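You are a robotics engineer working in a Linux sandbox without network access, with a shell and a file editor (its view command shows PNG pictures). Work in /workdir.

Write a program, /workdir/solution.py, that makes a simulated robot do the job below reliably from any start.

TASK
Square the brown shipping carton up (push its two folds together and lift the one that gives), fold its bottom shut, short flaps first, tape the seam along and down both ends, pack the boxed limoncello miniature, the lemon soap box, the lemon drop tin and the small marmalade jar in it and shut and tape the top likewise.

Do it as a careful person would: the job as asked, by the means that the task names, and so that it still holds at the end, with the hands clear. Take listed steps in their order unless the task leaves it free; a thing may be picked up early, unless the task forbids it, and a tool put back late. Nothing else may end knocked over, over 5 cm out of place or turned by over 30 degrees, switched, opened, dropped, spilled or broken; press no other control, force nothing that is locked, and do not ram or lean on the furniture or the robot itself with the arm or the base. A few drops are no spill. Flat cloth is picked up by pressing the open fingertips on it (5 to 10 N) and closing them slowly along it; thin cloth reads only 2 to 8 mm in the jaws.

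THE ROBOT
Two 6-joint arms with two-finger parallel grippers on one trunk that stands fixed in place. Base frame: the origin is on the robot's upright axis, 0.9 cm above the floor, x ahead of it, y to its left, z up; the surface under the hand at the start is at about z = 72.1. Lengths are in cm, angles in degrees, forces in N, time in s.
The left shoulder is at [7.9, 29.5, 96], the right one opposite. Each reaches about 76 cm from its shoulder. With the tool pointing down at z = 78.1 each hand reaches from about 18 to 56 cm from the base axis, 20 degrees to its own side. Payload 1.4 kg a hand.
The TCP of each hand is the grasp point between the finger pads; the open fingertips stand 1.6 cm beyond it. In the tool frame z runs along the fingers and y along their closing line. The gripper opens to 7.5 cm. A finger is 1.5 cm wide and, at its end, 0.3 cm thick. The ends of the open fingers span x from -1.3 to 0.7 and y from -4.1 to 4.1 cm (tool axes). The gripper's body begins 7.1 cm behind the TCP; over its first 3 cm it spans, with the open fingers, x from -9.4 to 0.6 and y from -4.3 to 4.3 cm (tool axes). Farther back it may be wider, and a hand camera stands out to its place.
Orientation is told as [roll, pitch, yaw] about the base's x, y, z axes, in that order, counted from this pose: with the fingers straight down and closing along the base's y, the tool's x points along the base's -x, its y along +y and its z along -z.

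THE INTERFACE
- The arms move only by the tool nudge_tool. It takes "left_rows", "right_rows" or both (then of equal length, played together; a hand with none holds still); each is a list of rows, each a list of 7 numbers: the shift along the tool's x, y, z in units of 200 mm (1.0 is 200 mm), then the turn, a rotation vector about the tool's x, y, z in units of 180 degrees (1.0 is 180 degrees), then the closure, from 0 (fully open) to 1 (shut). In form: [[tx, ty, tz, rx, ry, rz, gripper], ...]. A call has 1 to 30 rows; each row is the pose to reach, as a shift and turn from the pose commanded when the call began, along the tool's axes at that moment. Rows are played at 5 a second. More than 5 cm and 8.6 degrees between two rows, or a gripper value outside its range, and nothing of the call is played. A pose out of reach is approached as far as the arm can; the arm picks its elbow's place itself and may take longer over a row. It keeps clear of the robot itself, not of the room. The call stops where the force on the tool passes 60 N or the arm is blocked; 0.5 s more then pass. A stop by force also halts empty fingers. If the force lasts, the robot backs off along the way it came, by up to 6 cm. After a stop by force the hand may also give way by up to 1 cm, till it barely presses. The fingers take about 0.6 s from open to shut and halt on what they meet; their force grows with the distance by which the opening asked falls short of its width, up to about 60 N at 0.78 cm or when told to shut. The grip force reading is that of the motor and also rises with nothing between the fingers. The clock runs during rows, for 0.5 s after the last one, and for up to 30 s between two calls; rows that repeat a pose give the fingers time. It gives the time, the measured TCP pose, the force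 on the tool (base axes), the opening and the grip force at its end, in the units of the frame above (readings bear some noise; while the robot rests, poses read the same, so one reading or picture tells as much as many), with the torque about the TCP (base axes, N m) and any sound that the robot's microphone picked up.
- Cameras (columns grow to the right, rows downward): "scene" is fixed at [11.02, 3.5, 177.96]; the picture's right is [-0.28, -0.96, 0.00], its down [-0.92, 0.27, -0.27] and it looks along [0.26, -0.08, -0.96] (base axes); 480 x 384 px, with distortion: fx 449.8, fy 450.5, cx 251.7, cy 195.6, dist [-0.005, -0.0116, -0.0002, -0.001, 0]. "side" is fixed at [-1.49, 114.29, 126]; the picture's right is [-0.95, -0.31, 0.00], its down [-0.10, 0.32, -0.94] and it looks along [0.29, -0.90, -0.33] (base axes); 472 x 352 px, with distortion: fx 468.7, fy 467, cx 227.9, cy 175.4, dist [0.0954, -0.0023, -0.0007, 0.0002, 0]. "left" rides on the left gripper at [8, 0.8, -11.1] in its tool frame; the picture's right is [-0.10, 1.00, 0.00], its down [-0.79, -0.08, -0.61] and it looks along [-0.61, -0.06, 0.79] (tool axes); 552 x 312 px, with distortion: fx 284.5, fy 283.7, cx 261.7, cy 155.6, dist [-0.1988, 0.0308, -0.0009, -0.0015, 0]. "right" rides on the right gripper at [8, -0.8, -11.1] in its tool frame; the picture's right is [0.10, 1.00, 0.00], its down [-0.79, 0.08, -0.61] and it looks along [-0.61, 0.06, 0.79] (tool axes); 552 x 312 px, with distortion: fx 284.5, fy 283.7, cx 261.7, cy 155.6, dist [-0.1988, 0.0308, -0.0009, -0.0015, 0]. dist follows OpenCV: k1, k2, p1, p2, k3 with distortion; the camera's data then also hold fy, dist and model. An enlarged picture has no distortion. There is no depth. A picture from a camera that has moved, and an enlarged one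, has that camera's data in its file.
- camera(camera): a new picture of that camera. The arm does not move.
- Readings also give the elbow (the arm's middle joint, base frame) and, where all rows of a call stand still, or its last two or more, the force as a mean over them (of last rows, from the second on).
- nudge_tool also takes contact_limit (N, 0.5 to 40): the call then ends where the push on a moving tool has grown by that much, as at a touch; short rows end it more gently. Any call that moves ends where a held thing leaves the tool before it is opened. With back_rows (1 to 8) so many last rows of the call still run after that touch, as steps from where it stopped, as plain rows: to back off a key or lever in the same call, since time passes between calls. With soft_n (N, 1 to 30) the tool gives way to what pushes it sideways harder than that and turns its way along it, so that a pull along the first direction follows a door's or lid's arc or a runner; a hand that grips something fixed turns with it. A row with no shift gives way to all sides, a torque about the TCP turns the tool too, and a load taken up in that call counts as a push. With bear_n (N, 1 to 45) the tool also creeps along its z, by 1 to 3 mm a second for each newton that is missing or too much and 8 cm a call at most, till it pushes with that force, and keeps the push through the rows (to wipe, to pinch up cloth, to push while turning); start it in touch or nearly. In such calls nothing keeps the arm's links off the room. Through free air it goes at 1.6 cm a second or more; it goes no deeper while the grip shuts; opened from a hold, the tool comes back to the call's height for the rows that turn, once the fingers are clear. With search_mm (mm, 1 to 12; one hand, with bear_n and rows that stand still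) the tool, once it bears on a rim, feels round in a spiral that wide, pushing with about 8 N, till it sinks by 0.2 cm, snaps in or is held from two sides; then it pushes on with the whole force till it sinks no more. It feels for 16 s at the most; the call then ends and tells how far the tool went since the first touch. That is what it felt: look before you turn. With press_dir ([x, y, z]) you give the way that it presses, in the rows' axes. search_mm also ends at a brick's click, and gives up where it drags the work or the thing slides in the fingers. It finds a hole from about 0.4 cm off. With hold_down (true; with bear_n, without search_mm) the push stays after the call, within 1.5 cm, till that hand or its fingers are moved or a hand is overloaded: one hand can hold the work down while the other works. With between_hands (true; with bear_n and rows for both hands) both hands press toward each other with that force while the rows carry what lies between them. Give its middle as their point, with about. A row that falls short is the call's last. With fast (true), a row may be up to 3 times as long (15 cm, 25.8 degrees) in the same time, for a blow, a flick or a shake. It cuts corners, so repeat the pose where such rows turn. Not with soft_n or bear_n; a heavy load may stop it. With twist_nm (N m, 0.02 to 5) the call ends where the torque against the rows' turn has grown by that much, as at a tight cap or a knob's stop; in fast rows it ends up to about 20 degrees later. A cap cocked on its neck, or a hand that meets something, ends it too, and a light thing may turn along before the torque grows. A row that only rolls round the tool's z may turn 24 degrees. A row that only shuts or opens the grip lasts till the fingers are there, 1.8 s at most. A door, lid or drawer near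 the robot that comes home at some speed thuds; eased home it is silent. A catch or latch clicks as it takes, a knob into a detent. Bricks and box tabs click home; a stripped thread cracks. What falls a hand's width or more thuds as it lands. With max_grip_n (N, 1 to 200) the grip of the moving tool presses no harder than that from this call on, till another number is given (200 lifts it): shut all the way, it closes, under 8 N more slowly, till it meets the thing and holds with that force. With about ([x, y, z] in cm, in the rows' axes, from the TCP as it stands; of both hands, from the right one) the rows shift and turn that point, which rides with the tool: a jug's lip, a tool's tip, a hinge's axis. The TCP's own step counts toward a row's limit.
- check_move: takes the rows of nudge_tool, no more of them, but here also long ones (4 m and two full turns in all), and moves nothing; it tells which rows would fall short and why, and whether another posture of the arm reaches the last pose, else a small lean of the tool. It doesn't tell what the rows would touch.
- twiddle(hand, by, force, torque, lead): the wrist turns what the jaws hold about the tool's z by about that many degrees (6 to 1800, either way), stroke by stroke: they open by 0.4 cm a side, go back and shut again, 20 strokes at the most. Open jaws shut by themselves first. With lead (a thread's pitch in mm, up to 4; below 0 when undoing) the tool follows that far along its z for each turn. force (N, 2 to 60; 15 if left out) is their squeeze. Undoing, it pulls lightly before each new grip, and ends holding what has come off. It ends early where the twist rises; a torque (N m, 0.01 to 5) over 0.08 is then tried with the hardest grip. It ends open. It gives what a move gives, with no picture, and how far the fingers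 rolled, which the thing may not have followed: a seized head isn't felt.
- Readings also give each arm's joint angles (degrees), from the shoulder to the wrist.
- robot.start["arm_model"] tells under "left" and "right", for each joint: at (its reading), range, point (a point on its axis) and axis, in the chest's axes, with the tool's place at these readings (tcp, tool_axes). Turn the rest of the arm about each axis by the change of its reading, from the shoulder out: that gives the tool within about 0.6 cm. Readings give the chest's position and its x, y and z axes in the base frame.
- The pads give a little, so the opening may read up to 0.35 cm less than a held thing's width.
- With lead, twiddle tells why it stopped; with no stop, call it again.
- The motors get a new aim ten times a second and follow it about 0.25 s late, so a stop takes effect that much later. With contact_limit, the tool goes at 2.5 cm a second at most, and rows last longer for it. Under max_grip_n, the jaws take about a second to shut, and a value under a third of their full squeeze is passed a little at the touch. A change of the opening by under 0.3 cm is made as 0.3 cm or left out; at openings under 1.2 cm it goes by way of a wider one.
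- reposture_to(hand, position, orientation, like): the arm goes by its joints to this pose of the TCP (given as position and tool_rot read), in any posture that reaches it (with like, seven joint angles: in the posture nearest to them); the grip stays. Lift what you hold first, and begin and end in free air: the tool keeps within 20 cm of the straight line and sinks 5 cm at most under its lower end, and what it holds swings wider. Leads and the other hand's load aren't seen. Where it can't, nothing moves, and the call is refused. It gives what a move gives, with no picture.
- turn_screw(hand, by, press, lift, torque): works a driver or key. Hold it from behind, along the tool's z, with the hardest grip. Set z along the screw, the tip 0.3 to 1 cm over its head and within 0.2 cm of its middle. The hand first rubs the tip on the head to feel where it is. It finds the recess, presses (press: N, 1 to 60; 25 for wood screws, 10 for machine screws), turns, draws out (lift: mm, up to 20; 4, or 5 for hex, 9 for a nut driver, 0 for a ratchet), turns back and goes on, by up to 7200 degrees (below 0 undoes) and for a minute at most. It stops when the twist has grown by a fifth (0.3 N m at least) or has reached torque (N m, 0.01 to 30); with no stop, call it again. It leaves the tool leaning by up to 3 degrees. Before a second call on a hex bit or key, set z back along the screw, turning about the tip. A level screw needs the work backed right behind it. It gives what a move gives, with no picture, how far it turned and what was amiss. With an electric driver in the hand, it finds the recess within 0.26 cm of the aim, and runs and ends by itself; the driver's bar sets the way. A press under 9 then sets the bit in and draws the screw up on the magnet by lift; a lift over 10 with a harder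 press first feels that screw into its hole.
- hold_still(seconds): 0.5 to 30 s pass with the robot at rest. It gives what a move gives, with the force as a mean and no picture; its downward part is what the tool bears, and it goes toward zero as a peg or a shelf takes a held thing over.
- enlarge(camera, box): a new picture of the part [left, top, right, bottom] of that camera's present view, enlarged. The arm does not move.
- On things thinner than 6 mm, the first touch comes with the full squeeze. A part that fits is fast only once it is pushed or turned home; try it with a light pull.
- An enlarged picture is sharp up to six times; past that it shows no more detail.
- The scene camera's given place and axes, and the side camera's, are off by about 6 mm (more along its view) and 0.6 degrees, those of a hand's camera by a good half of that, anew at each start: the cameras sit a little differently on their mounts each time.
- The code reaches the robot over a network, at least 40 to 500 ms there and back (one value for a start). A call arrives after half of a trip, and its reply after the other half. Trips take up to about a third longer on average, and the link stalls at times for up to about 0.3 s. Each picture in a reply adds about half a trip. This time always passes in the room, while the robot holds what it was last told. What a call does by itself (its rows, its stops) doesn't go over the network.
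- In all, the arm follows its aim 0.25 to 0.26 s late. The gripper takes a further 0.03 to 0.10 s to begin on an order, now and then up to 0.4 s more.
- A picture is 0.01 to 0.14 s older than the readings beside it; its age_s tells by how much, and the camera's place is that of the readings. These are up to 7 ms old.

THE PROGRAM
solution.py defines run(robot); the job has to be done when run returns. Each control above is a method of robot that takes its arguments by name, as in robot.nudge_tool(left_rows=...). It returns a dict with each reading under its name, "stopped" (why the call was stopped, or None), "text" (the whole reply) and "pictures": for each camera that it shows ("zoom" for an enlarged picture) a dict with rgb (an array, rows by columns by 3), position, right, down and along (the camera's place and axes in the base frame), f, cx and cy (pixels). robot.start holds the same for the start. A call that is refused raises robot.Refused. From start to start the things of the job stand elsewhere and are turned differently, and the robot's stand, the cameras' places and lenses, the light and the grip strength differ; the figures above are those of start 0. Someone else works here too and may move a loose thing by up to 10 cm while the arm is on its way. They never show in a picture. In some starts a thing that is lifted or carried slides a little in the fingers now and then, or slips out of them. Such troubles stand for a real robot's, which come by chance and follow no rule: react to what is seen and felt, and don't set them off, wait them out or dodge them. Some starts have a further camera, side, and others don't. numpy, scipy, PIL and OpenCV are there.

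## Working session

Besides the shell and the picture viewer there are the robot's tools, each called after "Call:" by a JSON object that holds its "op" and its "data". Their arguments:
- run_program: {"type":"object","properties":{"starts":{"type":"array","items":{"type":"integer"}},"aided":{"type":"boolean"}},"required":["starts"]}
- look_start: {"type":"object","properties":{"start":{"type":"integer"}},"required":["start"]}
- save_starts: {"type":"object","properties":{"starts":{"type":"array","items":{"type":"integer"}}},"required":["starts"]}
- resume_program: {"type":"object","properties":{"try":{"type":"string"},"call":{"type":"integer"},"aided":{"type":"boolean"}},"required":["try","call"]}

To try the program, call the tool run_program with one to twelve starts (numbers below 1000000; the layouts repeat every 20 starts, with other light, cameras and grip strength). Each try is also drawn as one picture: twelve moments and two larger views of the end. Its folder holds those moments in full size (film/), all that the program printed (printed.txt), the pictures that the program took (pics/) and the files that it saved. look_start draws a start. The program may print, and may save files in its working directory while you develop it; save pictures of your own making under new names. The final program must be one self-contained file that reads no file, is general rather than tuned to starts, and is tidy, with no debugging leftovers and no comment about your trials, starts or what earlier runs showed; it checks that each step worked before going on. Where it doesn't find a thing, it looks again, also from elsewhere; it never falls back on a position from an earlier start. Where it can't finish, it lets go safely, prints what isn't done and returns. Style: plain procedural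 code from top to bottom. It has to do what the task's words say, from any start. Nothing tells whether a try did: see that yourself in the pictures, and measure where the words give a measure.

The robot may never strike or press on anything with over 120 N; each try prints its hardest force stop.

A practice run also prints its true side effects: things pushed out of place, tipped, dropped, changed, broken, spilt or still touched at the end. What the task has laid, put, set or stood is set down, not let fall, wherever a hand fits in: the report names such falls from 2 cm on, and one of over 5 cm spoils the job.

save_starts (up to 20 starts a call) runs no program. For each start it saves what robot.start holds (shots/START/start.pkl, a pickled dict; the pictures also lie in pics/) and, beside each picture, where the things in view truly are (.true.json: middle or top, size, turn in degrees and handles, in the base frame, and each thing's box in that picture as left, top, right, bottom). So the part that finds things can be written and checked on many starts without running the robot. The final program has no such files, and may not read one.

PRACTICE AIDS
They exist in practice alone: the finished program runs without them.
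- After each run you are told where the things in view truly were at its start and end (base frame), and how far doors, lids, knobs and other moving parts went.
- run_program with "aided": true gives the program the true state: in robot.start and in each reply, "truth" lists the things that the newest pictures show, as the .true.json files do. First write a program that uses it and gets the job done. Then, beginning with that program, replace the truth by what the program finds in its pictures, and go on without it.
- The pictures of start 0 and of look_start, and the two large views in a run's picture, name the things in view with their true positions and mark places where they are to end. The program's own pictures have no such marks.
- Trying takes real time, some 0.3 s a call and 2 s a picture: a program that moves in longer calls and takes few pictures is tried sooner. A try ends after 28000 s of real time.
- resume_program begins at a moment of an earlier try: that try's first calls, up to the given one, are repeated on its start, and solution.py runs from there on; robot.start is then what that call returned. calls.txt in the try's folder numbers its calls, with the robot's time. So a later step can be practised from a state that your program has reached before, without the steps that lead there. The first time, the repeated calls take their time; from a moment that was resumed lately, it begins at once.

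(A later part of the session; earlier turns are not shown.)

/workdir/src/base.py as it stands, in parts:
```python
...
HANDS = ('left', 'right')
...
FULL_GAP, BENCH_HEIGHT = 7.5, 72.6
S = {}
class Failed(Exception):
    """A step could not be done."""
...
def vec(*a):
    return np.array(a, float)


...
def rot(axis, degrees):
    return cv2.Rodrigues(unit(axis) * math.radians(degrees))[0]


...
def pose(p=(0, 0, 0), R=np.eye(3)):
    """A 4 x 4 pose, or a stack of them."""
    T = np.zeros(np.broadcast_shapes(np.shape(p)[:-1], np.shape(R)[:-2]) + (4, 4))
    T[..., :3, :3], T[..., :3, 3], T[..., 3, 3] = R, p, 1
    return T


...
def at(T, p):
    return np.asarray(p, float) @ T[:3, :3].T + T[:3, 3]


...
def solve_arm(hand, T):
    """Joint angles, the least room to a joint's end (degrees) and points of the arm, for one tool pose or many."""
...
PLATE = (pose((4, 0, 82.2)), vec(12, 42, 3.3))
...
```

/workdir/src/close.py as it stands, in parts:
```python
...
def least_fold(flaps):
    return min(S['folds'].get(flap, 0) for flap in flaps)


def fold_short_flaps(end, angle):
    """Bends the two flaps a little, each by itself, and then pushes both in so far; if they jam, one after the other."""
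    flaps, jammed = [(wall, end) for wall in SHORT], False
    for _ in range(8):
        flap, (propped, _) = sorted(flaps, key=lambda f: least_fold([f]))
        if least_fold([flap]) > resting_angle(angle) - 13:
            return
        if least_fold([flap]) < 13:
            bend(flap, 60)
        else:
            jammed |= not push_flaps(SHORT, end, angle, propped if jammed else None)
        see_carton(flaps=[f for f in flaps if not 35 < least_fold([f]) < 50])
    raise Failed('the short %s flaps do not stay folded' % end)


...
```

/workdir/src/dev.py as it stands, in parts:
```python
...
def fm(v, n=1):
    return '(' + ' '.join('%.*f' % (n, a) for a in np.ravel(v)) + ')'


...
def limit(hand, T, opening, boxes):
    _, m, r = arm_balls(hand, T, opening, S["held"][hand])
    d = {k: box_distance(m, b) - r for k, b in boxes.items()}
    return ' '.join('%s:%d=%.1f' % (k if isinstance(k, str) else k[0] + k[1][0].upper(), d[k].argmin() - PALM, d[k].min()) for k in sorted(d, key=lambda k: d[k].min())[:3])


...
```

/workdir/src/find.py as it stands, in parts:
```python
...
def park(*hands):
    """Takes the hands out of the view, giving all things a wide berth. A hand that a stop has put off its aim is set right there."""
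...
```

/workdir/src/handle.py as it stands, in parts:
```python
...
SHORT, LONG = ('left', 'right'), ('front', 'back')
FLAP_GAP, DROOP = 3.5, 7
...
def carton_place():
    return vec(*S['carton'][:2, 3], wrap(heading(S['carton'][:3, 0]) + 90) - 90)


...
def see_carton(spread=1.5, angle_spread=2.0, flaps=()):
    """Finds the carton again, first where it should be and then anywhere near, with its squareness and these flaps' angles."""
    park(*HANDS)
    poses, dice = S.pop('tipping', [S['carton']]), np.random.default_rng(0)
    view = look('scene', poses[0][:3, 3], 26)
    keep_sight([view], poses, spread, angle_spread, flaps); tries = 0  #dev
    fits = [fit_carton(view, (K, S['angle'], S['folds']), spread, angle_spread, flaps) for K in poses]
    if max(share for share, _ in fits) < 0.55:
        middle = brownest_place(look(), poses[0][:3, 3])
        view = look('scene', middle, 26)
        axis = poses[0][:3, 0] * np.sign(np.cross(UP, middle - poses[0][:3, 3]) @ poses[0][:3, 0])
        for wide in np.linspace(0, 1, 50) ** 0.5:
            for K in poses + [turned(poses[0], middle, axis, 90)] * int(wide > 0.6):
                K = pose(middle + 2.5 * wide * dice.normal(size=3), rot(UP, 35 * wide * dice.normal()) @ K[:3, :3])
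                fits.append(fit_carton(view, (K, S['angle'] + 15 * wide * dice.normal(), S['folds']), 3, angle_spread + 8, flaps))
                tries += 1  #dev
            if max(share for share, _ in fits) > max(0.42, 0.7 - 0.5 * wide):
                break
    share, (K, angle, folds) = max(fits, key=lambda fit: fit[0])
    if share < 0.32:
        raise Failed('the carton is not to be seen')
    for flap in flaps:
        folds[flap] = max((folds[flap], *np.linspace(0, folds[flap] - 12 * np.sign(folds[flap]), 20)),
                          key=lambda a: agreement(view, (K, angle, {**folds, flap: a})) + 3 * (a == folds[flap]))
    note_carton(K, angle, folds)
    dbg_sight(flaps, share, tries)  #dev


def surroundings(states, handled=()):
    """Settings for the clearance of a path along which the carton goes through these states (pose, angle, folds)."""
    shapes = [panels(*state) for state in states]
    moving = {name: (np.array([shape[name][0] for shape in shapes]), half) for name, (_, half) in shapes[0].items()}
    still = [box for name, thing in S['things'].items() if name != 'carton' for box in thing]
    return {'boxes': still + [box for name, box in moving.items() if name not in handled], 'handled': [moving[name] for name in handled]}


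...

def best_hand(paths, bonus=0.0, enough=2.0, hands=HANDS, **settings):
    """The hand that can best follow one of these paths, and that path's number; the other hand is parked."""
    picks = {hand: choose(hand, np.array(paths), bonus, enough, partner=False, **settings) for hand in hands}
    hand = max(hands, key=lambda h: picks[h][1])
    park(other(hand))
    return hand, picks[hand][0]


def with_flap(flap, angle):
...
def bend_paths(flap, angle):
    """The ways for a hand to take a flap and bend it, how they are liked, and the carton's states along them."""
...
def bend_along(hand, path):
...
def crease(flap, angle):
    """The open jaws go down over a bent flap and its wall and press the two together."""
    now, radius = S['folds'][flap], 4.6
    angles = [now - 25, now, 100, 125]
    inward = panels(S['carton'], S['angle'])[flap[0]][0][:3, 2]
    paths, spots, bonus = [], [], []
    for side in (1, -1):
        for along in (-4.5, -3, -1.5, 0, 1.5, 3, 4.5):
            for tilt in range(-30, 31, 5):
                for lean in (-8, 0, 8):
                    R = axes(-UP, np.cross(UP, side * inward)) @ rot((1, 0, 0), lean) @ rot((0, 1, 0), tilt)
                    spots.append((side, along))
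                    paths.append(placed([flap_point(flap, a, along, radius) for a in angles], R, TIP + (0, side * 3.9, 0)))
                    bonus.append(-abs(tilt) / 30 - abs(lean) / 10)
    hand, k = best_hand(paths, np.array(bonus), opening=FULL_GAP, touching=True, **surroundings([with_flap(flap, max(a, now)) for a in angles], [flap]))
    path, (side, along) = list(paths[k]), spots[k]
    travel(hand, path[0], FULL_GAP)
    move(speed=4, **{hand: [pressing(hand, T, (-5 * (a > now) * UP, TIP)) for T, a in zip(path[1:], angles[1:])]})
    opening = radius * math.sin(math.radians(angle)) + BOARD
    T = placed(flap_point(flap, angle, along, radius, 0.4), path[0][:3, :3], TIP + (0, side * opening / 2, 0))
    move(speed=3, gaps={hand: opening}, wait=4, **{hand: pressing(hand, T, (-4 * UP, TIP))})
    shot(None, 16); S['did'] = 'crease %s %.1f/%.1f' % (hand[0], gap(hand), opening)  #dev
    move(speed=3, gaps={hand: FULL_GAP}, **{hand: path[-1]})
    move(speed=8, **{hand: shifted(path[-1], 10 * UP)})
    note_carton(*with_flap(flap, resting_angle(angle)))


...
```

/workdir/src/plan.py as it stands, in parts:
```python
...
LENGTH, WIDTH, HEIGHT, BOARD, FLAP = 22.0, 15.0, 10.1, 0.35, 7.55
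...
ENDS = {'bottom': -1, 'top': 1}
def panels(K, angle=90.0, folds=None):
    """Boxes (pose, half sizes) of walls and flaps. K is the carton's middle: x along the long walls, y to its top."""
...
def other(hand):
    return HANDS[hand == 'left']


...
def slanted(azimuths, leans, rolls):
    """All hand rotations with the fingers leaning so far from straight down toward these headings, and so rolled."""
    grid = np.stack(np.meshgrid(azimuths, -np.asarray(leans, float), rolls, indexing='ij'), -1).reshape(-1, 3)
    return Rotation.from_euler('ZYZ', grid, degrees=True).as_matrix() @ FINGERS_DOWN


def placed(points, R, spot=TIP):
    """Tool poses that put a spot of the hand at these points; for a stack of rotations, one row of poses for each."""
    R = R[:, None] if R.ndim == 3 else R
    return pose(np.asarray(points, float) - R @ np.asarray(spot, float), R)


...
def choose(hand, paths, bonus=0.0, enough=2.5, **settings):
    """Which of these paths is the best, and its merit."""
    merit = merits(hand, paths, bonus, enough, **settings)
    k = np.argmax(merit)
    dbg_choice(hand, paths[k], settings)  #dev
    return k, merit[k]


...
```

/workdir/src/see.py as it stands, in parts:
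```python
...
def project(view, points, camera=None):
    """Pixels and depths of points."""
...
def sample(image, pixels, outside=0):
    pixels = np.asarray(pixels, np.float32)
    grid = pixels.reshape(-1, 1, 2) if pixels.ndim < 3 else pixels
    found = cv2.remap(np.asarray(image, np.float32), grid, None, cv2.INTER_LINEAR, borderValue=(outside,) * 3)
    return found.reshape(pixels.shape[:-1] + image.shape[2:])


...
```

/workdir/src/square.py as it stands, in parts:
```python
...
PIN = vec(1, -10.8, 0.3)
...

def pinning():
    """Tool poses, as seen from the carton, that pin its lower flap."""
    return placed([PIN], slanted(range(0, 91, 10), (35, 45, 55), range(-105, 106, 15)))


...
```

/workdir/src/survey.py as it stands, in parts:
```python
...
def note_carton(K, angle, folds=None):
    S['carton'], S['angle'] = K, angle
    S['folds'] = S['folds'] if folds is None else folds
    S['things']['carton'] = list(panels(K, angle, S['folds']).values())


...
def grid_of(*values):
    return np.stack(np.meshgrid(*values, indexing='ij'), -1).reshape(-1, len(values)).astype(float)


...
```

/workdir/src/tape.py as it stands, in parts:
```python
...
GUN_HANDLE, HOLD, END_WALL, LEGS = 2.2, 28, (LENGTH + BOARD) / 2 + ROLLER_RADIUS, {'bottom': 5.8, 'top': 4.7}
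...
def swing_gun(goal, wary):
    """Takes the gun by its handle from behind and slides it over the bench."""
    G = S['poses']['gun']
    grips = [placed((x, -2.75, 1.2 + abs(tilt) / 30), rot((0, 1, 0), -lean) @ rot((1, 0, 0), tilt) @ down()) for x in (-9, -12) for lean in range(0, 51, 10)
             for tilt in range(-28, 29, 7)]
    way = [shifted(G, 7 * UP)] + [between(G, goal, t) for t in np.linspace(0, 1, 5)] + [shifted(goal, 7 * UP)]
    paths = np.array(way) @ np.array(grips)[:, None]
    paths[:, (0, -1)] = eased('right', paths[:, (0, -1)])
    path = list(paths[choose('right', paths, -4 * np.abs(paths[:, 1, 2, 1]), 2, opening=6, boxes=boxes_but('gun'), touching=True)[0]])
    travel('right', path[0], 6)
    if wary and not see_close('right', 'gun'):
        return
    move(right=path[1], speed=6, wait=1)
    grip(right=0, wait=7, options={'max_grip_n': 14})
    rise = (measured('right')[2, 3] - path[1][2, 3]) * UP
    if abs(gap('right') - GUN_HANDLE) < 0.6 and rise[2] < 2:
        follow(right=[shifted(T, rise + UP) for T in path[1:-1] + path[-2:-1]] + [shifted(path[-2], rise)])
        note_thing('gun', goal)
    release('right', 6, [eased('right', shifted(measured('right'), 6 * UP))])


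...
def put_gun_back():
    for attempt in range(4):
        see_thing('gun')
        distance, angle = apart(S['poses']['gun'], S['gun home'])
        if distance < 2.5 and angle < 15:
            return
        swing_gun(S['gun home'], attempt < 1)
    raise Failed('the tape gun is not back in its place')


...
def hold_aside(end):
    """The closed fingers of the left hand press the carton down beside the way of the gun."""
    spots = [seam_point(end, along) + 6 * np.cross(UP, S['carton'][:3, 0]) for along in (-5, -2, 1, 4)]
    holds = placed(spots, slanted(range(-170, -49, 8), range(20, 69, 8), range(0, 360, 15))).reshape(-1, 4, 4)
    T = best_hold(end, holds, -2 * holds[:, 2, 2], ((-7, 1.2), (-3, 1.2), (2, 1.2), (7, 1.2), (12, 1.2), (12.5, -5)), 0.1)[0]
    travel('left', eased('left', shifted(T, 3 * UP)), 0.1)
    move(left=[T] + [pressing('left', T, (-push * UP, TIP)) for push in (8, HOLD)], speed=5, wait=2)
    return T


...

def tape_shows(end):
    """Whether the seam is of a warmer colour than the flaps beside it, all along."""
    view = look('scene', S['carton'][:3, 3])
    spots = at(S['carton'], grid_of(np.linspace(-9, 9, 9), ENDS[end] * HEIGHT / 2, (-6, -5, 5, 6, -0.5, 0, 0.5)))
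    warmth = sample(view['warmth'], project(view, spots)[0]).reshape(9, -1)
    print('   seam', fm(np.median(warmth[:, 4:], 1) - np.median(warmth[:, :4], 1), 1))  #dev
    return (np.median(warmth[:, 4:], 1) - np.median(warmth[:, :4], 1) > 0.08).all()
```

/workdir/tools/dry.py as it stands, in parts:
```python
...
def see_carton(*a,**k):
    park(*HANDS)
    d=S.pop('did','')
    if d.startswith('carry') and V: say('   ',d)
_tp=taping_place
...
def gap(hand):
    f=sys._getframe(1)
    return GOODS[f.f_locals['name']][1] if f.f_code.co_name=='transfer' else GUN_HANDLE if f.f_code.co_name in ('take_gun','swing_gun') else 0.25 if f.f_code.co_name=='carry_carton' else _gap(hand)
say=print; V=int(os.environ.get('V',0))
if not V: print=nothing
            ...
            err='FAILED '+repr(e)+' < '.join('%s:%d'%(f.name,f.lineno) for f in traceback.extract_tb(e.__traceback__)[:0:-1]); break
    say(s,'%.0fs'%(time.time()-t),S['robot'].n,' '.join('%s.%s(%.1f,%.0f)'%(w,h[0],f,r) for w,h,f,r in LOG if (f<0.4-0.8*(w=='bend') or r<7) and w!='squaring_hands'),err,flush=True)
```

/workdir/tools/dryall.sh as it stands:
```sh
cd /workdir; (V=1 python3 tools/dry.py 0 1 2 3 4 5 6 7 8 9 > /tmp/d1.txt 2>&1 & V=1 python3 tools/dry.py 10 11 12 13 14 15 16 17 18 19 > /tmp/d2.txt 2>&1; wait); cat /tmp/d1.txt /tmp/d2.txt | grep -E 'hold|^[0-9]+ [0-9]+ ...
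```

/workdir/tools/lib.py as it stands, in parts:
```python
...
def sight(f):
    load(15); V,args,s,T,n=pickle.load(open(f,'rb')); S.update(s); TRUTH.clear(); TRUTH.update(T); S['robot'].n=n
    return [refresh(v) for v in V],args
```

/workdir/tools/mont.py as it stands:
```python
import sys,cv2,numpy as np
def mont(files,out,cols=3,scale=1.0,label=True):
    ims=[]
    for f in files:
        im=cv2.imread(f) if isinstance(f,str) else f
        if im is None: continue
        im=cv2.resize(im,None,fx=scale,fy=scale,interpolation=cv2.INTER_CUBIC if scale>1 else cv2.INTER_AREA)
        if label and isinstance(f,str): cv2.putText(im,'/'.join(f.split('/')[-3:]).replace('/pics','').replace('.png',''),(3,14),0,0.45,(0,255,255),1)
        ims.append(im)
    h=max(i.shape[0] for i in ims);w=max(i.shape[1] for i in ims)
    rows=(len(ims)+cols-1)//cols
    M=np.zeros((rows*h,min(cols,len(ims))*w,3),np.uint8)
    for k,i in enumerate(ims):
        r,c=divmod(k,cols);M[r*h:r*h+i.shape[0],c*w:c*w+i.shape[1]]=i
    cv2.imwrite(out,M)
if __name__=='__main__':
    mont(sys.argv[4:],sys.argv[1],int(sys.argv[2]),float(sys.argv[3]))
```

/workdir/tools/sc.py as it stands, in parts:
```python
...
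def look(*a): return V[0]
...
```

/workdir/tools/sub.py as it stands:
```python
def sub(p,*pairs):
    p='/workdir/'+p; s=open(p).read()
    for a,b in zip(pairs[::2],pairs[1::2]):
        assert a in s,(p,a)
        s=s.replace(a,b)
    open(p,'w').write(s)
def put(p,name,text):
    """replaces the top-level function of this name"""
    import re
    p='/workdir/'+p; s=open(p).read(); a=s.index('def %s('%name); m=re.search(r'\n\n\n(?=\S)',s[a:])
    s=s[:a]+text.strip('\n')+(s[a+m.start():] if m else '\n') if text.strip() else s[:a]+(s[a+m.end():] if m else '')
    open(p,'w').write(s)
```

```bash
cd /workdir && cat > /tmp/ts.py <<'E'
exec(open('/workdir/tools/lib.py').read())
for d in sorted(glob.glob('/workdir/runs/099_*')+glob.glob('/workdir/runs/094_*')):
    for f in sorted(glob.glob(d+'/sight_*')):
        V,args=sight(f); view=V[0]; K=S['carton']
        for end in ENDS:
            fo=least_fold([(w,end) for w in LONG])
            if ENDS[end]*K[2,1]>0.9 and fo>35:
                spots = at(S['carton'], grid_of(np.linspace(-9, 9, 9), ENDS[end] * HEIGHT / 2, (-6, -5, 5, 6, -0.5, 0, 0.5)))
                o=[]
                for c in ('warmth','light'):
                    w = sample(view[c], project(view, spots)[0]).reshape(9, -1); o.append(np.median(w[:, 4:], 1) - np.median(w[:, :4], 1))
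                ok=(o[0]>0.08)|(o[1]>0.1)
                if (fo<80 and ok.sum()>6) or (fo>80 and (o[0]>0.08).sum()<9): print(f[14:],end,'%.0f'%fo,(o[0]>0.08).sum(),ok.sum(),fm(o[0],1),fm(o[1],1))
E
python3 /tmp/ts.py
```

```text
099_start1/sight_0476.pkl bottom 90 4 9 (-0.3 -0.2 -0.1 -0.1 0.0 0.1 0.2 0.3 0.3) (0.2 0.2 0.2 0.2 0.1 0.1 0.0 0.0 0.0)
099_start1/sight_0487.pkl bottom 90 4 9 (-0.3 -0.2 -0.1 -0.0 0.0 0.1 0.2 0.3 0.4) (0.2 0.2 0.2 0.2 0.1 0.1 0.0 0.0 -0.0)
099_start1/sight_0491.pkl bottom 90 4 9 (-0.3 -0.2 -0.1 -0.1 0.0 0.1 0.2 0.3 0.4) (0.2 0.2 0.2 0.2 0.1 0.1 0.0 0.0 0.0)
099_start1/sight_0524.pkl bottom 48 4 9 (-0.3 -0.2 -0.1 -0.1 0.0 0.1 0.2 0.3 0.4) (0.2 0.2 0.2 0.2 0.1 0.1 0.0 0.0 -0.0)
099_start1/sight_0589.pkl bottom 90 4 9 (-0.3 -0.2 -0.1 -0.0 0.0 0.1 0.2 0.3 0.4) (0.2 0.2 0.2 0.1 0.1 0.1 0.0 0.0 0.0)
099_start1/sight_0600.pkl bottom 90 4 9 (-0.2 -0.2 -0.1 -0.0 0.0 0.1 0.2 0.3 0.3) (0.2 0.2 0.2 0.1 0.1 0.1 0.0 0.0 0.0)
099_start1/sight_0604.pkl bottom 90 4 9 (-0.3 -0.2 -0.1 -0.1 0.0 0.1 0.2 0.3 0.3) (0.2 0.2 0.2 0.1 0.1 0.1 0.0 0.0 0.0)
099_start1/sight_0636.pkl bottom 48 4 9 (-0.2 -0.2 -0.1 -0.0 0.0 0.1 0.2 0.3 0.4) (0.2 0.2 0.2 0.2 0.1 0.1 0.0 0.0 -0.0)
099_start1/sight_0701.pkl bottom 90 4 9 (-0.3 -0.2 -0.1 -0.1 0.0 0.1 0.2 0.3 0.4) (0.2 0.2 0.2 0.2 0.1 0.1 0.0 0.0 -0.0)
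099_start1/sight_0712.pkl bottom 90 4 9 (-0.3 -0.2 -0.1 -0.1 0.0 0.1 0.2 0.3 0.4) (0.2 0.2 0.2 0.2 0.1 0.1 0.0 0.0 -0.0)
099_start1/sight_0714.pkl bottom 90 4 9 (-0.3 -0.2 -0.1 -0.0 0.0 0.1 0.2 0.3 0.4) (0.2 0.2 0.2 0.2 0.1 0.1 0.0 0.0 0.0)
099_start1/sight_0746.pkl bottom 48 4 9 (-0.2 -0.2 -0.1 -0.0 0.0 0.1 0.2 0.3 0.4) (0.2 0.2 0.2 0.2 0.1 0.1 0.0 -0.0 -0.0)
099_start1/sight_0780.pkl bottom 48 4 9 (-0.3 -0.2 -0.1 -0.0 0.0 0.1 0.2 0.3 0.4) (0.2 0.2 0.2 0.2 0.1 0.1 0.0 0.0 -0.0)
099_start1/sight_0844.pkl bottom 90 4 9 (-0.3 -0.2 -0.1 -0.0 0.0 0.1 0.2 0.3 0.4) (0.2 0.2 0.2 0.2 0.1 0.1 0.0 0.0 0.0)
099_start1/sight_0853.pkl bottom 90 4 9 (-0.3 -0.2 -0.1 -0.1 0.0 0.1 0.2 0.3 0.4) (0.2 0.2 0.2 0.1 0.1 0.1 0.0 0.0 0.0)
099_start1/sight_0855.pkl bottom 90 4 9 (-0.3 -0.2 -0.1 -0.1 0.0 0.1 0.2 0.3 0.4) (0.2 0.2 0.2 0.2 0.1 0.1 0.0 0.0 0.0)
099_start1/sight_0888.pkl bottom 48 4 9 (-0.2 -0.2 -0.1 -0.1 0.0 0.1 0.2 0.3 0.4) (0.2 0.2 0.2 0.1 0.1 0.1 0.0 0.0 -0.0)
099_start1/sight_0922.pkl bottom 48 4 9 (-0.3 -0.2 -0.1 -0.1 0.0 0.1 0.2 0.3 0.4) (0.2 0.2 0.2 0.2 0.1 0.1 0.0 0.0 -0.0)
099_start1/sight_0986.pkl bottom 90 4 9 (-0.3 -0.2 -0.1 -0.1 0.0 0.1 0.2 0.3 0.4) (0.2 0.2 0.2 0.2 0.1 0.1 0.0 0.0 0.0)
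099_start1/sight_0995.pkl bottom 90 4 9 (-0.3 -0.2 -0.1 -0.0 0.0 0.1 0.2 0.3 0.4) (0.2 0.2 0.2 0.1 0.1 0.1 0.0 0.0 0.0)
099_start10/sight_0458.pkl bottom 90 0 0 (-0.0 0.0 0.0 -0.0 -0.0 0.0 0.0 -0.0 0.0) (0.0 0.0 0.0 -0.0 -0.0 -0.0 0.0 -0.0 -0.0)
099_start11/sight_0481.pkl bottom 90 0 0 (0.0 0.0 -0.0 -0.0 0.0 0.0 0.0 -0.0 0.0) (0.0 0.0 0.0 -0.0 0.0 -0.0 0.0 -0.0 0.0)
099_start11/sight_0491.pkl bottom 90 0 0 (0.0 0.0 -0.0 -0.0 0.0 0.0 0.0 -0.0 0.0) (0.0 0.1 0.0 -0.0 0.0 -0.0 0.1 -0.0 -0.0)
099_start16/sight_0987.pkl top 90 0 0 (-0.0 -0.0 -0.0 -0.0 -0.0 -0.0 -0.0 -0.0 -0.0) (0.0 0.0 0.0 0.0 -0.0 0.0 -0.0 -0.0 -0.0)
099_start16/sight_0989.pkl top 90 0 0 (0.0 -0.0 -0.0 -0.0 0.0 -0.0 -0.0 -0.0 -0.0) (0.0 -0.0 0.0 0.0 -0.0 0.0 0.0 -0.0 -0.0)
099_start3/sight_0397.pkl bottom 90 0 0 (0.0 0.0 -0.0 0.0 0.0 0.0 -0.0 0.0 -0.0) (0.1 0.1 0.1 0.0 -0.0 0.0 0.1 0.0 -0.0)
099_start3/sight_0407.pkl bottom 90 0 1 (0.0 0.0 0.0 -0.0 -0.0 0.0 0.0 0.0 -0.0) (0.1 0.1 0.1 0.0 -0.0 0.1 0.1 0.0 0.0)
099_start5/sight_0537.pkl bottom 90 0 0 (0.0 0.0 0.0 -0.0 0.0 0.0 0.0 0.0 0.0) (0.0 0.1 -0.0 -0.1 0.0 -0.0 -0.0 -0.0 0.0)
099_start5/sight_0547.pkl bottom 90 0 0 (0.0 -0.0 -0.0 -0.0 0.0 0.0 0.0 0.0 0.0) (0.0 0.1 -0.0 -0.1 0.0 -0.0 -0.0 -0.0 0.0)
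```

```bash
cd /workdir && cat > /tmp/e.py <<'E'
import sys; sys.path.insert(0,'/workdir/tools')
from sub import *
put('src/tape.py','tape_shows','''
def tape_shows(end):
    """Whether the seam is of a warmer colour than the flaps beside it or else gleams, nearly all along."""
    view = look('scene', S['carton'][:3, 3])
    spots = at(S['carton'], grid_of(np.linspace(-9, 9, 9), ENDS[end] * HEIGHT / 2, (-6, -5, 5, 6, -0.5, 0, 0.5)))
    cues = np.array([sample(view[cue], project(view, spots)[0]) for cue in ('warmth', 'light')]).reshape(2, 9, -1)
    contrast = (np.median(cues[..., 4:], 2) - np.median(cues[..., :4], 2)).max(0)
    print('   seam', fm(contrast, 1))  #dev
    return (contrast > 0.08).sum() >= 8
''')
sub('src/tape.py',"if abs(gap('right') - GUN_HANDLE) < 0.6 and rise[2] < 2:","if -0.6 < gap('right') - GUN_HANDLE < 1.3 and rise[2] < 2:",
 "if distance < 2.5 and angle < 15:","if distance < 2.5 + attempt / 2 and angle < 15 + 3 * attempt:",
 "holds = placed(spots, slanted(range(-170, -49, 8), range(20, 69, 8), range(0, 360, 15))).reshape(-1, 4, 4)",
 "holds = placed(spots, edgewise(slanted(range(-170, -49, 8), range(20, 69, 8), range(0, 360, 10)))).reshape(-1, 4, 4)")
sub('src/square.py','''def pinning():
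    """Tool poses, as seen from the carton, that pin its lower flap."""
    return placed([PIN], slanted(range(0, 91, 10), (35, 45, 55), range(-105, 106, 15)))''','''def edgewise(turns):
    """Those of the hand rotations in which the fingertips can press hard on level card; laid flat on it, they would catch in it."""
    return turns[np.abs(turns[:, 2, 1]) < 0.58]


def pinning():
    """Tool poses, as seen from the carton, that pin its lower flap."""
    return placed([PIN], edgewise(slanted(range(0, 91, 10), (35, 45, 55), range(-105, 106, 15))))''')
sub('src/handle.py','''        raise Failed('the carton is not to be seen')
''','''        raise Failed('the carton is not to be seen')
    if angle > 93 and not any(folds.values()):
        K, angle = K @ pose(R=rot((1, 0, 0), 180)), 180 - angle
''')
E
python3 /tmp/e.py; sed -i "s/if (f<0.4-0.8\*(w=='bend') or r<7)/if (f<0.4+9*(w=='bend' and 'B' in os.environ) or r<7)/" tools/dry.py; B=1 bash tools/dryall.sh
```

```text
2.9/0.83/11.9 2.7/0.98/7.6 2.9/0.85/12.6 2.7/1.00/8.5 0 23s 660 bend.r(-0.2,22) bend.r(0.7,8) lay_carton.r(-0.1,12) bend.r(0.2,23) bend.r(0.7,26) 
2.9/0.82/11.9 2.7/0.95/8.1 3.0/0.70/14.3 2.4/1.00/9.1 1 19s 647 bend.r(-0.2,22) bend.r(0.7,16) lay_carton.r(0.1,5) bend.r(0.2,24) bend.r(0.7,11) bend_over.r(0.8,4) 
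2.9/0.82/12.1 2.7/0.95/8.0 3.0/0.71/14.3 2.4/1.00/9.2 2 21s 671 bend.r(-0.2,22) bend.r(0.7,18) lay_carton.r(0.1,7) bend.r(0.2,28) bend.r(0.7,22) 
2.9/0.83/11.8 2.7/0.98/7.6 2.9/0.83/13.1 2.7/0.96/8.2 3 20s 701 bend.r(-0.2,22) bend.r(0.7,5) lay_carton.r(-0.1,11) bend.r(0.2,23) bend.r(0.7,26) bend_over.r(1.7,7) 
2.9/0.83/11.8 2.7/0.98/7.6 2.9/0.84/12.8 2.7/1.00/8.2 4 22s 705 bend.r(-0.2,22) bend.r(0.7,5) lay_carton.r(-0.1,10) bend.r(0.2,21) bend.r(0.7,26) 
2.9/0.83/11.9 2.7/0.98/7.6 2.9/0.84/12.9 2.7/0.99/8.3 5 24s 686 bend.r(-0.2,22) bend.r(0.7,7) lay_carton.r(-0.1,11) bend.r(0.2,20) bend.r(0.7,26) 
2.9/0.84/11.8 2.7/0.94/7.4 2.9/0.82/13.3 2.7/0.92/8.3 6 19s 694 bend.r(-0.2,23) bend.r(0.7,14) lay_carton.r(0.3,5) bend.r(0.2,21) bend.r(0.7,26) 
2.9/0.83/11.7 2.7/0.98/7.6 2.9/0.84/12.6 2.7/1.00/8.1 7 22s 712 bend.r(-0.2,22) bend.r(0.7,6) lay_carton.r(-0.1,9) bend.r(0.2,20) bend.r(0.7,26) 
2.9/0.83/11.9 2.7/0.98/7.6 2.9/0.84/12.8 2.7/0.99/8.3 8 22s 709 bend.r(-0.2,22) bend.r(0.7,6) lay_carton.r(-0.1,11) bend.r(0.2,22) bend.r(0.7,26) 
2.9/0.84/11.8 2.7/0.98/7.5 2.9/0.85/12.7 2.7/1.00/8.3 9 21s 674 bend.r(-0.2,22) bend.r(0.7,11) lay_carton.r(-0.0,12) bend.r(0.2,23) bend.r(0.7,26) 
2.9/0.83/11.9 2.7/0.99/7.7 2.9/0.84/12.8 2.7/1.00/8.2 10 21s 707 bend.r(-0.2,22) bend.r(0.7,6) lay_carton.r(0.1,3) bend.r(0.2,22) bend.r(0.7,26) bend_over.r(1.7,6) 
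2.9/0.83/11.8 2.7/0.98/7.6 2.9/0.84/12.8 2.7/1.00/8.2 11 24s 740 bend.r(-0.2,22) bend.r(0.7,6) lay_carton.r(-0.1,11) bend.r(0.2,21) bend.r(0.7,26) 
2.8/0.68/13.9 1.9/0.76/9.0 2.8/0.84/12.8 2.7/0.99/9.9 12 17s 614 plan_carry.r(2.1,4) bend.r(-0.5,21) bend.r(0.7,11) swing_gun.r(7.1,3) lay_carton.r(-1.0,6) bend.r(0.2,25) bend.r(0.7,12) bend_over.r(0.3,6) swing_gun.r(7.1
3.0/0.69/13.7 2.4/0.91/8.2 2.8/0.84/12.8 2.7/1.00/9.9 13 20s 625 plan_carry.r(2.1,5) bend.r(-0.2,21) bend.r(0.7,18) lay_carton.r(-0.5,6) bend.r(0.2,26) bend.r(0.7,20) 
2.9/0.84/11.7 2.7/0.98/7.5 2.9/0.83/12.9 2.7/0.97/8.2 14 22s 703 bend.r(-0.2,22) bend.r(0.7,8) lay_carton.r(-0.0,11) bend.r(0.2,21) bend.r(0.7,26) 
2.9/0.83/11.9 2.7/1.00/7.7 2.9/0.84/12.9 2.7/1.00/8.3 15 23s 726 bend.r(-0.2,22) bend.r(0.7,7) lay_carton.r(0.1,4) bend.r(0.2,23) bend.r(0.7,26) 
2.9/0.83/11.9 2.6/1.00/8.1 2.9/0.82/13.2 2.7/0.92/8.3 16 20s 696 bend.r(-0.2,22) bend.r(0.7,14) lay_carton.r(0.1,5) bend.r(0.2,23) bend.r(0.7,26) bend_over.r(1.7,7) 
2.9/0.83/11.9 2.7/0.98/7.6 2.9/0.84/12.9 2.7/1.00/8.3 17 24s 726 bend.r(-0.2,22) bend.r(0.7,8) lay_carton.r(-0.1,12) bend.r(0.2,23) bend.r(0.7,26) 
2.9/0.83/11.9 2.7/1.00/8.0 3.0/0.72/14.1 2.7/1.00/9.9 18 20s 623 bend.r(-0.2,22) bend.r(0.7,16) lay_carton.r(0.2,4) bend.r(0.2,22) bend.r(0.7,26) 
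2.9/0.83/11.9 2.7/0.98/7.6 2.9/0.84/12.8 2.7/1.00/8.2 19 21s 688 bend.r(-0.2,22) bend.r(0.7,7) lay_carton.r(-0.1,11) bend.r(0.2,20) bend.r(0.7,26) 
```

```bash
cd /workdir && cat tools/lg3.py; grep -h "bend" runs/099_start{12,13,10,3}/log.txt | cut -c1-120; sed -n 1,30p runs/099_start12/log.txt | cut -c1-150
```

```text
"""lg3.py RUN SIGHT FROM TO: tips, forces and model clearance (real pose) in the frame of the carton as known at that sight"""
exec(open('/workdir/tools/lib.py').read())
d='/workdir/runs/'+sys.argv[1]; a0,b0=int(sys.argv[3]),int(sys.argv[4])
sight(min(glob.glob(d+'/sight_*'),key=lambda f:abs(int(f[-8:-4])-int(sys.argv[2]))))
K=S['carton']; C=pose(on_bench(K[:3,3]),rot(UP,heading(K[:3,0]))); print('carton',fm(carton_place()),'y',fm(K[:3,1]@C[:3,:3]),'a%.0f'%S['angle'])
for n,r,a in pickle.load(open(d+'/log.pkl','rb')):
    if a0<=n<=b0:
        S['reading']=r
        print(n,' | '.join(h[0]+fm(at(inv(C)@measured(h),TIP))+fm(force(h)@C[:3,:3],0)+'z'+fm(measured(h)[:3,2]@C[:3,:3])+' %.2f '%gap(h)+limit(h,measured(h),gap(h),panels(K,S['angle'],S['folds'])) for h in HANDS if measured(h)[2,3]<S['table']+38),r.get('heard') or '')
[229] overbend: (44 -29 -105) a85  sh0.87 | a84 
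[240] overbend: (44 -28 -105) a89  sh0.84 | a89 
[288] bend: (46 -29 -50) a84 (4 -1) sh0.44 WIDE46 | a85 ft=-25 lb=-0 rb=1
[300] bend: (42 -28 -33) a84 (0 29) sh0.43 WIDE16 | a83 ft=-24 lb=-0 rb=27
[312] bend: (46 -31 -42) a91 (6 26) sh0.38 WIDE82 | a91 bt=7 ft=-24 lb=-0 lt=-3 rb=26
[324] bend: (50 -27 -23) a87 (0 30) sh0.39 WIDE82 | a87 ft=-34 lb=-0 lt=-22 rb=26
[128] overbend: (43 -25 -112) a68  sh0.67 | a69 
[138] overbend: (43 -24 -111) a82  sh0.66 | a83 
[149] overbend: (43 -23 -111) a87  sh0.63 | a88 
[195] bend: (39 -26 -57) a84 (25 1) sh0.71 | a85 lb=24 rb=0
[205] bend: (40 -26 -59) a85 (25 30) sh0.62 | a86 lb=24 rb=28
[794] bend: (38 -28 -85) a90 (28 -23) sh0.62 | a89 lt=28 rt=-25
[804] bend: (38 -28 -84) a90 (28 31) sh0.56 | a89 lt=28 rt=28
[874] bend: (38 -27 -84) a91 (24) sh0.61 | a89 ft=24
[149] overbend: (46 -16 -114) a85  sh0.73 | a85 
[159] overbend: (46 -16 -113) a89  sh0.81 | a90 
[206] bend: (45 -15 -42) a87 (31 -0) sh0.66 | a87 lb=27 rb=-0
[216] bend: (45 -15 -40) a87 (30 29) sh0.65 | a87 lb=27 rb=29
[855] bend: (42 -18 -82) a87 (31 -22) sh0.73 | a87 lt=28 rt=-22
[865] bend: (43 -18 -82) a87 (31 30) sh0.65 | a87 lt=28 rt=29
[932] bend: (43 -19 -79) a87 (24) sh0.67 | a87 ft=24 lt=88
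[128] overbend: (46 -19 -106) a91  sh0.62 | a83 
[174] bend: (45 -15 -46) a85 (29 0) sh0.77 | a85 lb=28 rb=-0
[184] bend: (44 -15 -46) a86 (29 29) sh0.73 | a86 lb=28 rb=28
   seek gun scene 0.44 (-15.2 -40.8 73.2) -22 5.0 6
   seek gun scene 0.44 (-14.9 -40.8 73.2) -22 5.0 6
   seek gun right 0.83 (23.9 -70.2 73.2) -6 0.0 6
   squaring place (42 -30 -110) 4.3 room 2.7; now (25 -27 -126) -21.1
   squaring place (42 -30 -110) 4.3 room 2.7; now (28 -29 -115) -9.7
   squaring place (42 -30 -110) 4.3 room 2.7; now (30 -28 -119) -6.2
   squaring place (42 -30 -110) 4.3 room 2.7; now (36 -29 -123) -0.1
   squaring place (42 -30 -110) 4.3 room 2.7; now (37 -30 -124) 2.4
   calibrated on 17 of 17 tips 4 cost 55 table 72.01
   calibrated on 17 of 17 tips 4 cost 36 table 72.03
   seek gun scene 0.37 (72.4 -80.6 72.0) 149 0.0 6
   seek gun scene 0.40 (23.9 -69.3 72.0) -45 5.6875 6
   seek gun right 0.84 (24.2 -70.1 72.0) -4 0.0 6
CHECKPOINT 1 call 152 clock 387.1
   squaring place (42 -30 -110) 3.5 room 2.0; now (36 -31 -124) 0.2
   squaring place (42 -30 -110) 3.5 room 2.0; now (41 -30 -117) 0.8
   squaring place (42 -30 -110) 3.5 room 2.0; now (42 -30 -112) 2.9
[215] push_folds: (40 -35 -111) a30  sh0.86 | a29 
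   check every row is in reach
[229] overbend: (44 -29 -105) a85  sh0.87 | a84 
[240] overbend: (44 -28 -105) a89  sh0.84 | a89 
CHECKPOINT 2 call 241 clock 663.5
[256] carry r -0.5 3-8 to (44 -28 -120): (44 -27 -119) a85  sh0.66 | a85 
[275] carry r 0.3 0-9 to (43 -28 -53): (43 -30 -52) a84  sh0.67 | a84 
   [279] stopped in row 12 (right hand): the held thing left the tool; the commanded pose is now the measured one
[288] bend: (46 -29 -50) a84 (4 -1) sh0.44 WIDE46 | a85 ft=-25 lb=-0 rb=1
[300] bend: (42 -28 -33) a84 (0 29) sh0.43 WIDE16 | a83 ft=-24 lb=-0 rb=27
[312] bend: (46 -31 -42) a91 (6 26) sh0.38 WIDE82 | a91 bt=7 ft=-24 lb=-0 lt=-3 rb=26
[324] bend: (50 -27 -23) a87 (0 30) sh0.39 WIDE82 | a87 ft=-34 lb=-0 lt=-22 rb=26
Trouble: the carton is not to be seen
```

```bash
cd /workdir && python3 tools/lg3.py 099_start12 275 276 286; python3 tools/lg3.py 099_start10 195 196 204;  python3 tools/lg3.py 099_start13 185 186 193; python3 tools/lg3.py 099_start3 164 165 172
```

```text
carton (43.0 -28.0 -53.5) y (0.0 0.0 -1.0) a85
276 r(-9.8 -5.7 27.0)(2 -0 1)z(0.1 0.9 -0.3) 3.53 leftB:-32=2.1 frontB:-31=2.2 front:-31=9.4 
277 r(-10.0 -4.8 24.3)(0 -1 7)z(0.1 1.0 -0.3) 3.53 leftB:-30=-0.1 frontB:-23=0.1 left:-32=6.9 
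278 r(-9.8 -4.8 24.3)(0 0 5)z(0.1 1.0 -0.3) 0.28 frontB:-24=-0.1 leftB:-30=0.9 front:-32=7.0 
279 r(-8.4 -6.4 24.3)(2 -0 3)z(-0.4 0.9 -0.0) 0.00 frontB:-29=-0.3 leftB:-32=3.0 front:-23=6.1 
280 r(-8.0 -6.4 23.3)(-3 -4 16)z(-0.3 0.9 -0.0) 0.00 frontB:-28=-0.3 leftB:-32=3.4 front:-23=5.2 
281 r(-7.8 -5.1 23.1)(1 -2 8)z(-0.1 1.0 -0.2) 0.00 frontB:-24=-0.1 leftB:-32=3.4 front:-29=5.6 
282 r(-8.7 -5.0 24.1)(-4 -3 12)z(-0.2 1.0 -0.2) 3.39 frontB:-23=-0.4 leftB:-32=1.1 front:-29=5.8 
283 r(-6.4 -5.7 25.1)(-4 1 2)z(-0.1 1.0 -0.3) 3.47 frontB:-29=-0.1 leftB:-32=3.6 front:-31=6.5 
284 r(-2.6 -4.5 30.7)(2 -0 2)z(-0.0 1.0 -0.2) 3.50 frontB:-29=5.3 leftB:-32=9.4 rightB:-15=11.7 
285  
carton (45.0 -15.0 -45.1) y (0.0 0.0 -1.0) a88
197 r(-11.2 0.7 26.6)(-1 -1 1)z(0.0 0.5 -0.9) 3.53 leftB:-31=2.4 backB:-31=6.8 frontB:-23=7.7 
198 r(-11.2 0.7 22.4)(0 -0 2)z(0.0 0.5 -0.9) 3.53 leftB:-27=1.5 left:-31=5.4 frontB:-7=5.5 
199 r(-11.2 0.7 22.2)(-0 -2 -1)z(0.0 0.5 -0.9) 0.24 leftB:-27=-0.2 left:-31=4.9 backB:-17=5.4 
200 r(-7.0 0.8 20.1)(-2 -2 2)z(-0.7 0.5 -0.5) 0.24 frontB:12=-0.0 rightB:27=0.9 backB:-1=2.0 
201 r(-8.8 0.9 21.6)(2 2 2)z(-0.4 0.5 -0.7) 0.24 leftB:-32=1.8 frontB:0=3.6 backB:-11=4.5 
202 r(-8.9 0.7 21.4)(1 3 1)z(-0.4 0.5 -0.7) 3.46 leftB:-32=0.4 frontB:0=3.5 backB:-9=4.0 
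203 r(-6.6 0.7 25.2)(-4 -4 -2)z(-0.4 0.5 -0.7) 3.46 leftB:-32=3.0 frontB:-7=5.9 backB:-21=5.9 
204 r(-4.6 1.4 29.0)(2 3 1)z(-0.4 0.6 -0.7) 3.46 backB:-31=6.6 leftB:-32=6.8 frontB:15=8.4 
carton (39.0 -25.0 -55.0) y (0.0 0.0 -1.0) a83
186 r(-10.0 4.4 26.9)(0 -0 2)z(0.1 0.5 -0.9) 3.50 leftB:-32=2.3 backB:-31=3.7 frontB:15=7.8 
187 r(-10.2 4.4 22.3)(-0 0 0)z(0.1 0.5 -0.9) 3.50 leftB:-28=1.0 backB:-25=2.2 frontB:15=3.5 
188 r(-10.1 4.4 22.3)(-0 -0 1)z(0.1 0.5 -0.9) 0.26 leftB:-30=-0.3 backB:-26=2.0 frontB:15=3.4 
189 r(-5.1 4.3 21.5)(-2 -1 13)z(-0.6 0.6 -0.5) 0.29 frontB:14=0.2 backB:-1=0.9 rightB:6=3.1 
190 r(-7.5 4.3 21.6)(2 1 0)z(-0.4 0.6 -0.7) 0.26 frontB:15=1.8 backB:-17=1.8 leftB:-32=2.6 
191 r(-7.5 4.3 21.6)(1 1 1)z(-0.4 0.6 -0.7) 3.46 leftB:-32=1.2 backB:-11=1.7 frontB:15=1.8 
192 r(-5.3 3.8 25.3)(-2 -1 -1)z(-0.4 0.6 -0.7) 3.46 backB:-27=3.3 leftB:-32=3.8 frontB:15=5.2 
193 r(-3.6 2.0 29.4)(-4 -3 -3)z(-0.3 0.6 -0.8) 3.46 backB:-31=6.6 leftB:-32=7.7 frontB:-23=8.8 
carton (45.0 -15.0 -45.1) y (0.0 0.0 -1.0) a83
165 r(-11.2 -0.5 26.9)(1 -0 1)z(0.1 0.5 -0.9) 3.52 leftB:-32=2.6 frontB:-29=6.6 backB:-31=8.3 
166 r(-11.2 -0.5 22.4)(0 1 2)z(0.1 0.5 -0.9) 3.52 leftB:-30=1.5 frontB:-15=4.3 left:-32=5.4 
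167 r(-11.2 -0.5 22.3)(0 1 0)z(0.1 0.5 -0.9) 0.26 leftB:-30=-0.1 frontB:-15=4.4 left:-32=5.0 
168 r(-7.2 -0.8 20.0)(-2 -1 1)z(-0.7 0.6 -0.4) 0.26 frontB:10=0.2 rightB:27=1.1 front:0=3.0 
169 r(-8.8 -0.6 21.7)(2 1 2)z(-0.4 0.5 -0.7) 0.26 frontB:0=1.8 leftB:-32=1.9 left:-31=4.9 
170 r(-8.8 -0.7 21.5)(2 0 0)z(-0.4 0.5 -0.7) 3.45 leftB:-32=0.5 frontB:0=1.6 left:-31=5.0 
171 r(-6.8 -1.1 25.2)(-4 -5 -4)z(-0.4 0.5 -0.7) 3.45 leftB:-32=3.0 frontB:-15=4.1 backB:-21=7.9 
172 r(-3.9 1.1 29.8)(-1 -0 -0)z(-0.3 0.7 -0.7) 3.45 backB:-31=7.4 leftB:-32=7.8 frontB:-23=8.4 
```

```bash
cd /workdir && cat > /tmp/e.py <<'E'
import sys; sys.path.insert(0,'/workdir/tools')
from sub import *
put('src/handle.py','best_hand','''
def best_hand(paths, bonus=0.0, enough=2.0, hands=HANDS, **settings):
    """The hand that can best follow one of these paths, that path's number and its merit; the other hand is parked."""
    picks = {hand: choose(hand, np.array(paths), bonus, enough, partner=False, **settings) for hand in hands}
    hand = max(hands, key=lambda h: picks[h][1])
    park(other(hand))
    return hand, *picks[hand]
''')
put('src/handle.py','bend','''
def bend(flap):
    """A hand takes a flap by its faces and turns it in about its crease, as far as there is room."""
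    for angle in (60, 53, 46):
        paths, bonus, states = bend_paths(flap, angle)
        hand, k, merit = best_hand(paths, bonus, opening=FLAP_GAP, **surroundings(states))
        if merit > bonus[k] - 1:
            break
    bend_along(hand, paths[k])
    S['did'] += ' %d' % angle  #dev
    note_carton(*states[-1])
    park(hand)
''')
sub('src/handle.py',"    hand, k = best_hand(paths, np.array(bonus), opening=FULL_GAP","    hand, k, _ = best_hand(paths, np.array(bonus), opening=FULL_GAP")
sub('src/close.py','bend(flap, 60)','bend(flap)')
E
python3 /tmp/e.py; grep -n "best_hand" src/*.py; cat > /tmp/lay.py <<'E'
import sys
src=open('/workdir/tools/dry.py').read()
src=src.replace("say=print;","""
_cp=choose_pair
def choose_pair(paths,bonus,*a,**k):
    p=_cp(paths,bonus,*a,**k); f=sys._getframe(1)
    if f.f_code.co_name=='lay_carton':
        say('place',fm(carton_place()))
        for h in HANDS:
          for T,K in zip(p[h],f.f_locals['way']):
            b={**panels(K,S['angle'],S['folds']),'plate':PLATE,'table':(pose((0,0,S['table']-5)),vec(200,200,5)),**{n+str(i):x for n,t in S['things'].items() if n!='carton' for i,x in enumerate(t)}}
            if h=='right': say(h,fm(T[:3,3]),fm(T[:3,2],2),fm(solve_arm(h,T)[0],0),limit(h,T,0.1,b))
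    return p
say=print;""").replace("if d.startswith('carry') and V","if d.startswith(('carry','bend'))")
exec(src)
E
B=1 python3 /tmp/lay.py 12 13 0
```

```text
src/handle.py:254:def best_hand(paths, bonus=0.0, enough=2.0, hands=HANDS, **settings):
src/handle.py:291:        hand, k, merit = best_hand(paths, bonus, opening=FLAP_GAP, **surroundings(states))
src/handle.py:398:    hand, k, _ = best_hand(paths, np.array(bonus), opening=FULL_GAP, touching=True, **surroundings([with_flap(flap, max(a, now)) for a in angles], [flap]))
    carry r -0.9 3-8 to (42 -30 -95)
(42 -28 -54) 4.5/20     carry r 0.7 0-9 to (42 -28 -54)
    bend 53
    bend 60
(42 -28 -54) 4.5/20 (42 -28 -54) 4.5/20 place (42.0 -28.0 -54.2)
right (45.6 -43.6 86.8) (0.28 0.77 -0.57) (-41 55 76 76 40 81) right:-31=2.4 front:-27=3.2 rightB:-23=3.8
right (43.8 -41.1 86.8) (0.28 0.77 -0.57) (-40 49 88 69 40 82) right:-32=-0.3 front:-27=0.4 rightB:-23=1.4
right (44.8 -40.4 90.8) (0.28 0.77 -0.57) (-38 44 85 74 39 84) right:-32=-0.3 front:-25=0.3 rightB:-23=2.4
right (42.8 -41.9 93.3) (0.28 0.77 -0.57) (-41 42 84 82 40 80) right:-32=-0.3 front:-21=0.4 rightT:-17=1.6
right (44.4 -40.7 92.7) (0.28 0.77 -0.57) (-39 43 84 78 39 83) right:-32=-0.3 rightT:-17=0.3 front:-23=0.6
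right (47.5 -38.5 89.7) (0.28 0.77 -0.57) (-34 46 84 68 37 91) rightT:6=-0.3 right:-32=-0.3 frontT:6=0.1
right (50.1 -36.6 85.6) (0.28 0.77 -0.57) (-29 52 84 58 36 98) rightT:6=-0.6 right:-32=-0.3 frontT:3=0.3
right (51.9 -39.0 85.9) (0.28 0.77 -0.57) (-31 58 71 66 36 95) right:-31=2.4 rightT:6=2.4 frontT:3=3.3
    carry r 1.1 2-8 to (44 -27 -69)
    carry r 2.3 0-9 to (43 -28 -80)
    bend 60
    bend 60
    bend
(32 -24 -57) 1.4/13     carry r 2.4 0-9 to (32 -24 -57)
(32 -24 -57) 1.4/13 12 19s 615 plan_carry.r(2.1,4) bend.r(0.7,26) bend.r(0.6,11) swing_gun.r(7.1,3) lay_carton.r(-1.0,6) bend.r(0.2,25) bend.r(0.7,12) bend_over.r(0.3,6) swing_gun.r(7.1,3) 
    carry r -0.1 2-8 to (42 -28 -101)
(39 -25 -55) 4.0/25     carry r 1.0 0-9 to (39 -25 -55)
    bend 53
    bend 60
(39 -25 -55) 4.0/25 (39 -25 -55) 4.0/25 place (39.0 -25.0 -55.0)
right (42.5 -40.6 86.6) (0.13 0.73 -0.67) (-38 47 86 75 49 87) right:-31=2.4 front:-27=3.3 rightB:-23=3.8
right (40.8 -38.2 86.6) (0.13 0.73 -0.67) (-37 42 96 69 48 89) right:-32=-0.3 front:-27=0.5 rightB:-19=1.1
right (41.8 -37.5 90.6) (0.13 0.73 -0.67) (-35 37 93 75 48 91) right:-32=-0.3 front:-27=0.5 rightB:-23=1.9
right (39.8 -38.9 93.1) (0.13 0.73 -0.67) (-39 34 92 82 49 87) right:-32=-0.3 front:-25=0.5 rightT:-17=2.7
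right (41.4 -37.7 92.5) (0.13 0.73 -0.67) (-36 36 91 79 48 90) right:-32=-0.3 front:-21=0.7 rightT:-17=1.1
right (44.6 -35.5 89.5) (0.13 0.73 -0.67) (-30 40 91 71 46 97) right:-32=-0.3 rightT:-17=0.6 front:-23=0.8
right (47.2 -33.7 85.3) (0.13 0.73 -0.67) (-26 46 90 61 44 103) right:-32=-0.3 rightT:6=0.2 front:-23=0.9
right (48.9 -36.1 85.6) (0.13 0.73 -0.67) (-28 52 78 69 45 100) right:-31=2.4 rightT:6=3.2 front:-29=3.6
    carry r -0.2 3-9 to (37 -26 -70)
    carry r 2.3 0-9 to (42 -29 -80)
    carry r 2.4 0-9 to (39 -28 -83)
    bend 60
    bend 60
    bend
(34 -23 -55) 0.9/16     carry r 2.4 0-9 to (34 -23 -55)
(34 -23 -55) 0.9/16 13 21s 627 plan_carry.r(2.1,5) bend.r(0.9,24) bend.r(0.6,18) lay_carton.r(-0.5,6) bend.r(0.2,26) bend.r(0.7,20) 
    carry r 1.2 2-9 to (44 -14 -131)
(45 -15 -45) 7.7/34     carry r 0.3 0-9 to (45 -15 -45)
    bend 53
    bend 60
(45 -15 -45) 7.7/34 (45 -15 -45) 7.7/34 place (45.0 -15.0 -45.1)
right (51.1 -29.9 85.8) (0.16 0.92 -0.36) (-22 66 68 75 24 72) right:-31=2.4 front:-27=3.4 rightB:-31=4.2
right (49.0 -27.8 85.8) (0.16 0.92 -0.36) (-20 59 82 64 23 75) right:-32=-0.3 front:-27=0.7 rightB:-23=2.4
right (49.8 -27.0 89.8) (0.16 0.92 -0.36) (-19 54 81 67 23 79) right:-32=-0.3 front:-25=0.7 rightT:-17=2.7
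right (48.1 -28.7 92.3) (0.16 0.92 -0.36) (-22 51 81 76 24 72) right:-32=-0.3 front:-23=0.9 rightT:-17=1.0
right (49.5 -27.3 91.7) (0.16 0.92 -0.36) (-19 52 80 71 23 77) right:-32=-0.3 rightT:6=0.9 front:-23=1.0
right (52.2 -24.6 88.7) (0.16 0.92 -0.36) (-15 56 79 58 22 89) right:-32=-0.3 rightT:3=0.8 front:-23=1.2
right (54.5 -22.3 84.6) (0.16 0.92 -0.36) (-11 62 77 45 21 98) right:-32=-0.3 rightT:3=0.8 frontT:0=1.4
right (56.6 -24.4 84.9) (0.16 0.92 -0.36) (-13 69 62 58 21 93) right:-31=2.4 leaflet0:27=2.6 rightT:0=3.7
    carry r 1.3 2-8 to (44 -14 -45)
    carry r 2.3 0-9 to (43 -28 -80)
    carry r 2.4 0-9 to (42 -18 -83)
    bend 60
    bend 60
    bend
(46 -12 -42) 2.7/30     carry r 2.4 0-9 to (46 -12 -42)
(46 -12 -42) 2.7/30 0 23s 661 bend.r(1.2,8) bend.r(0.6,8) lay_carton.r(-0.1,12) bend.r(0.2,23) bend.r(0.7,26) 
```

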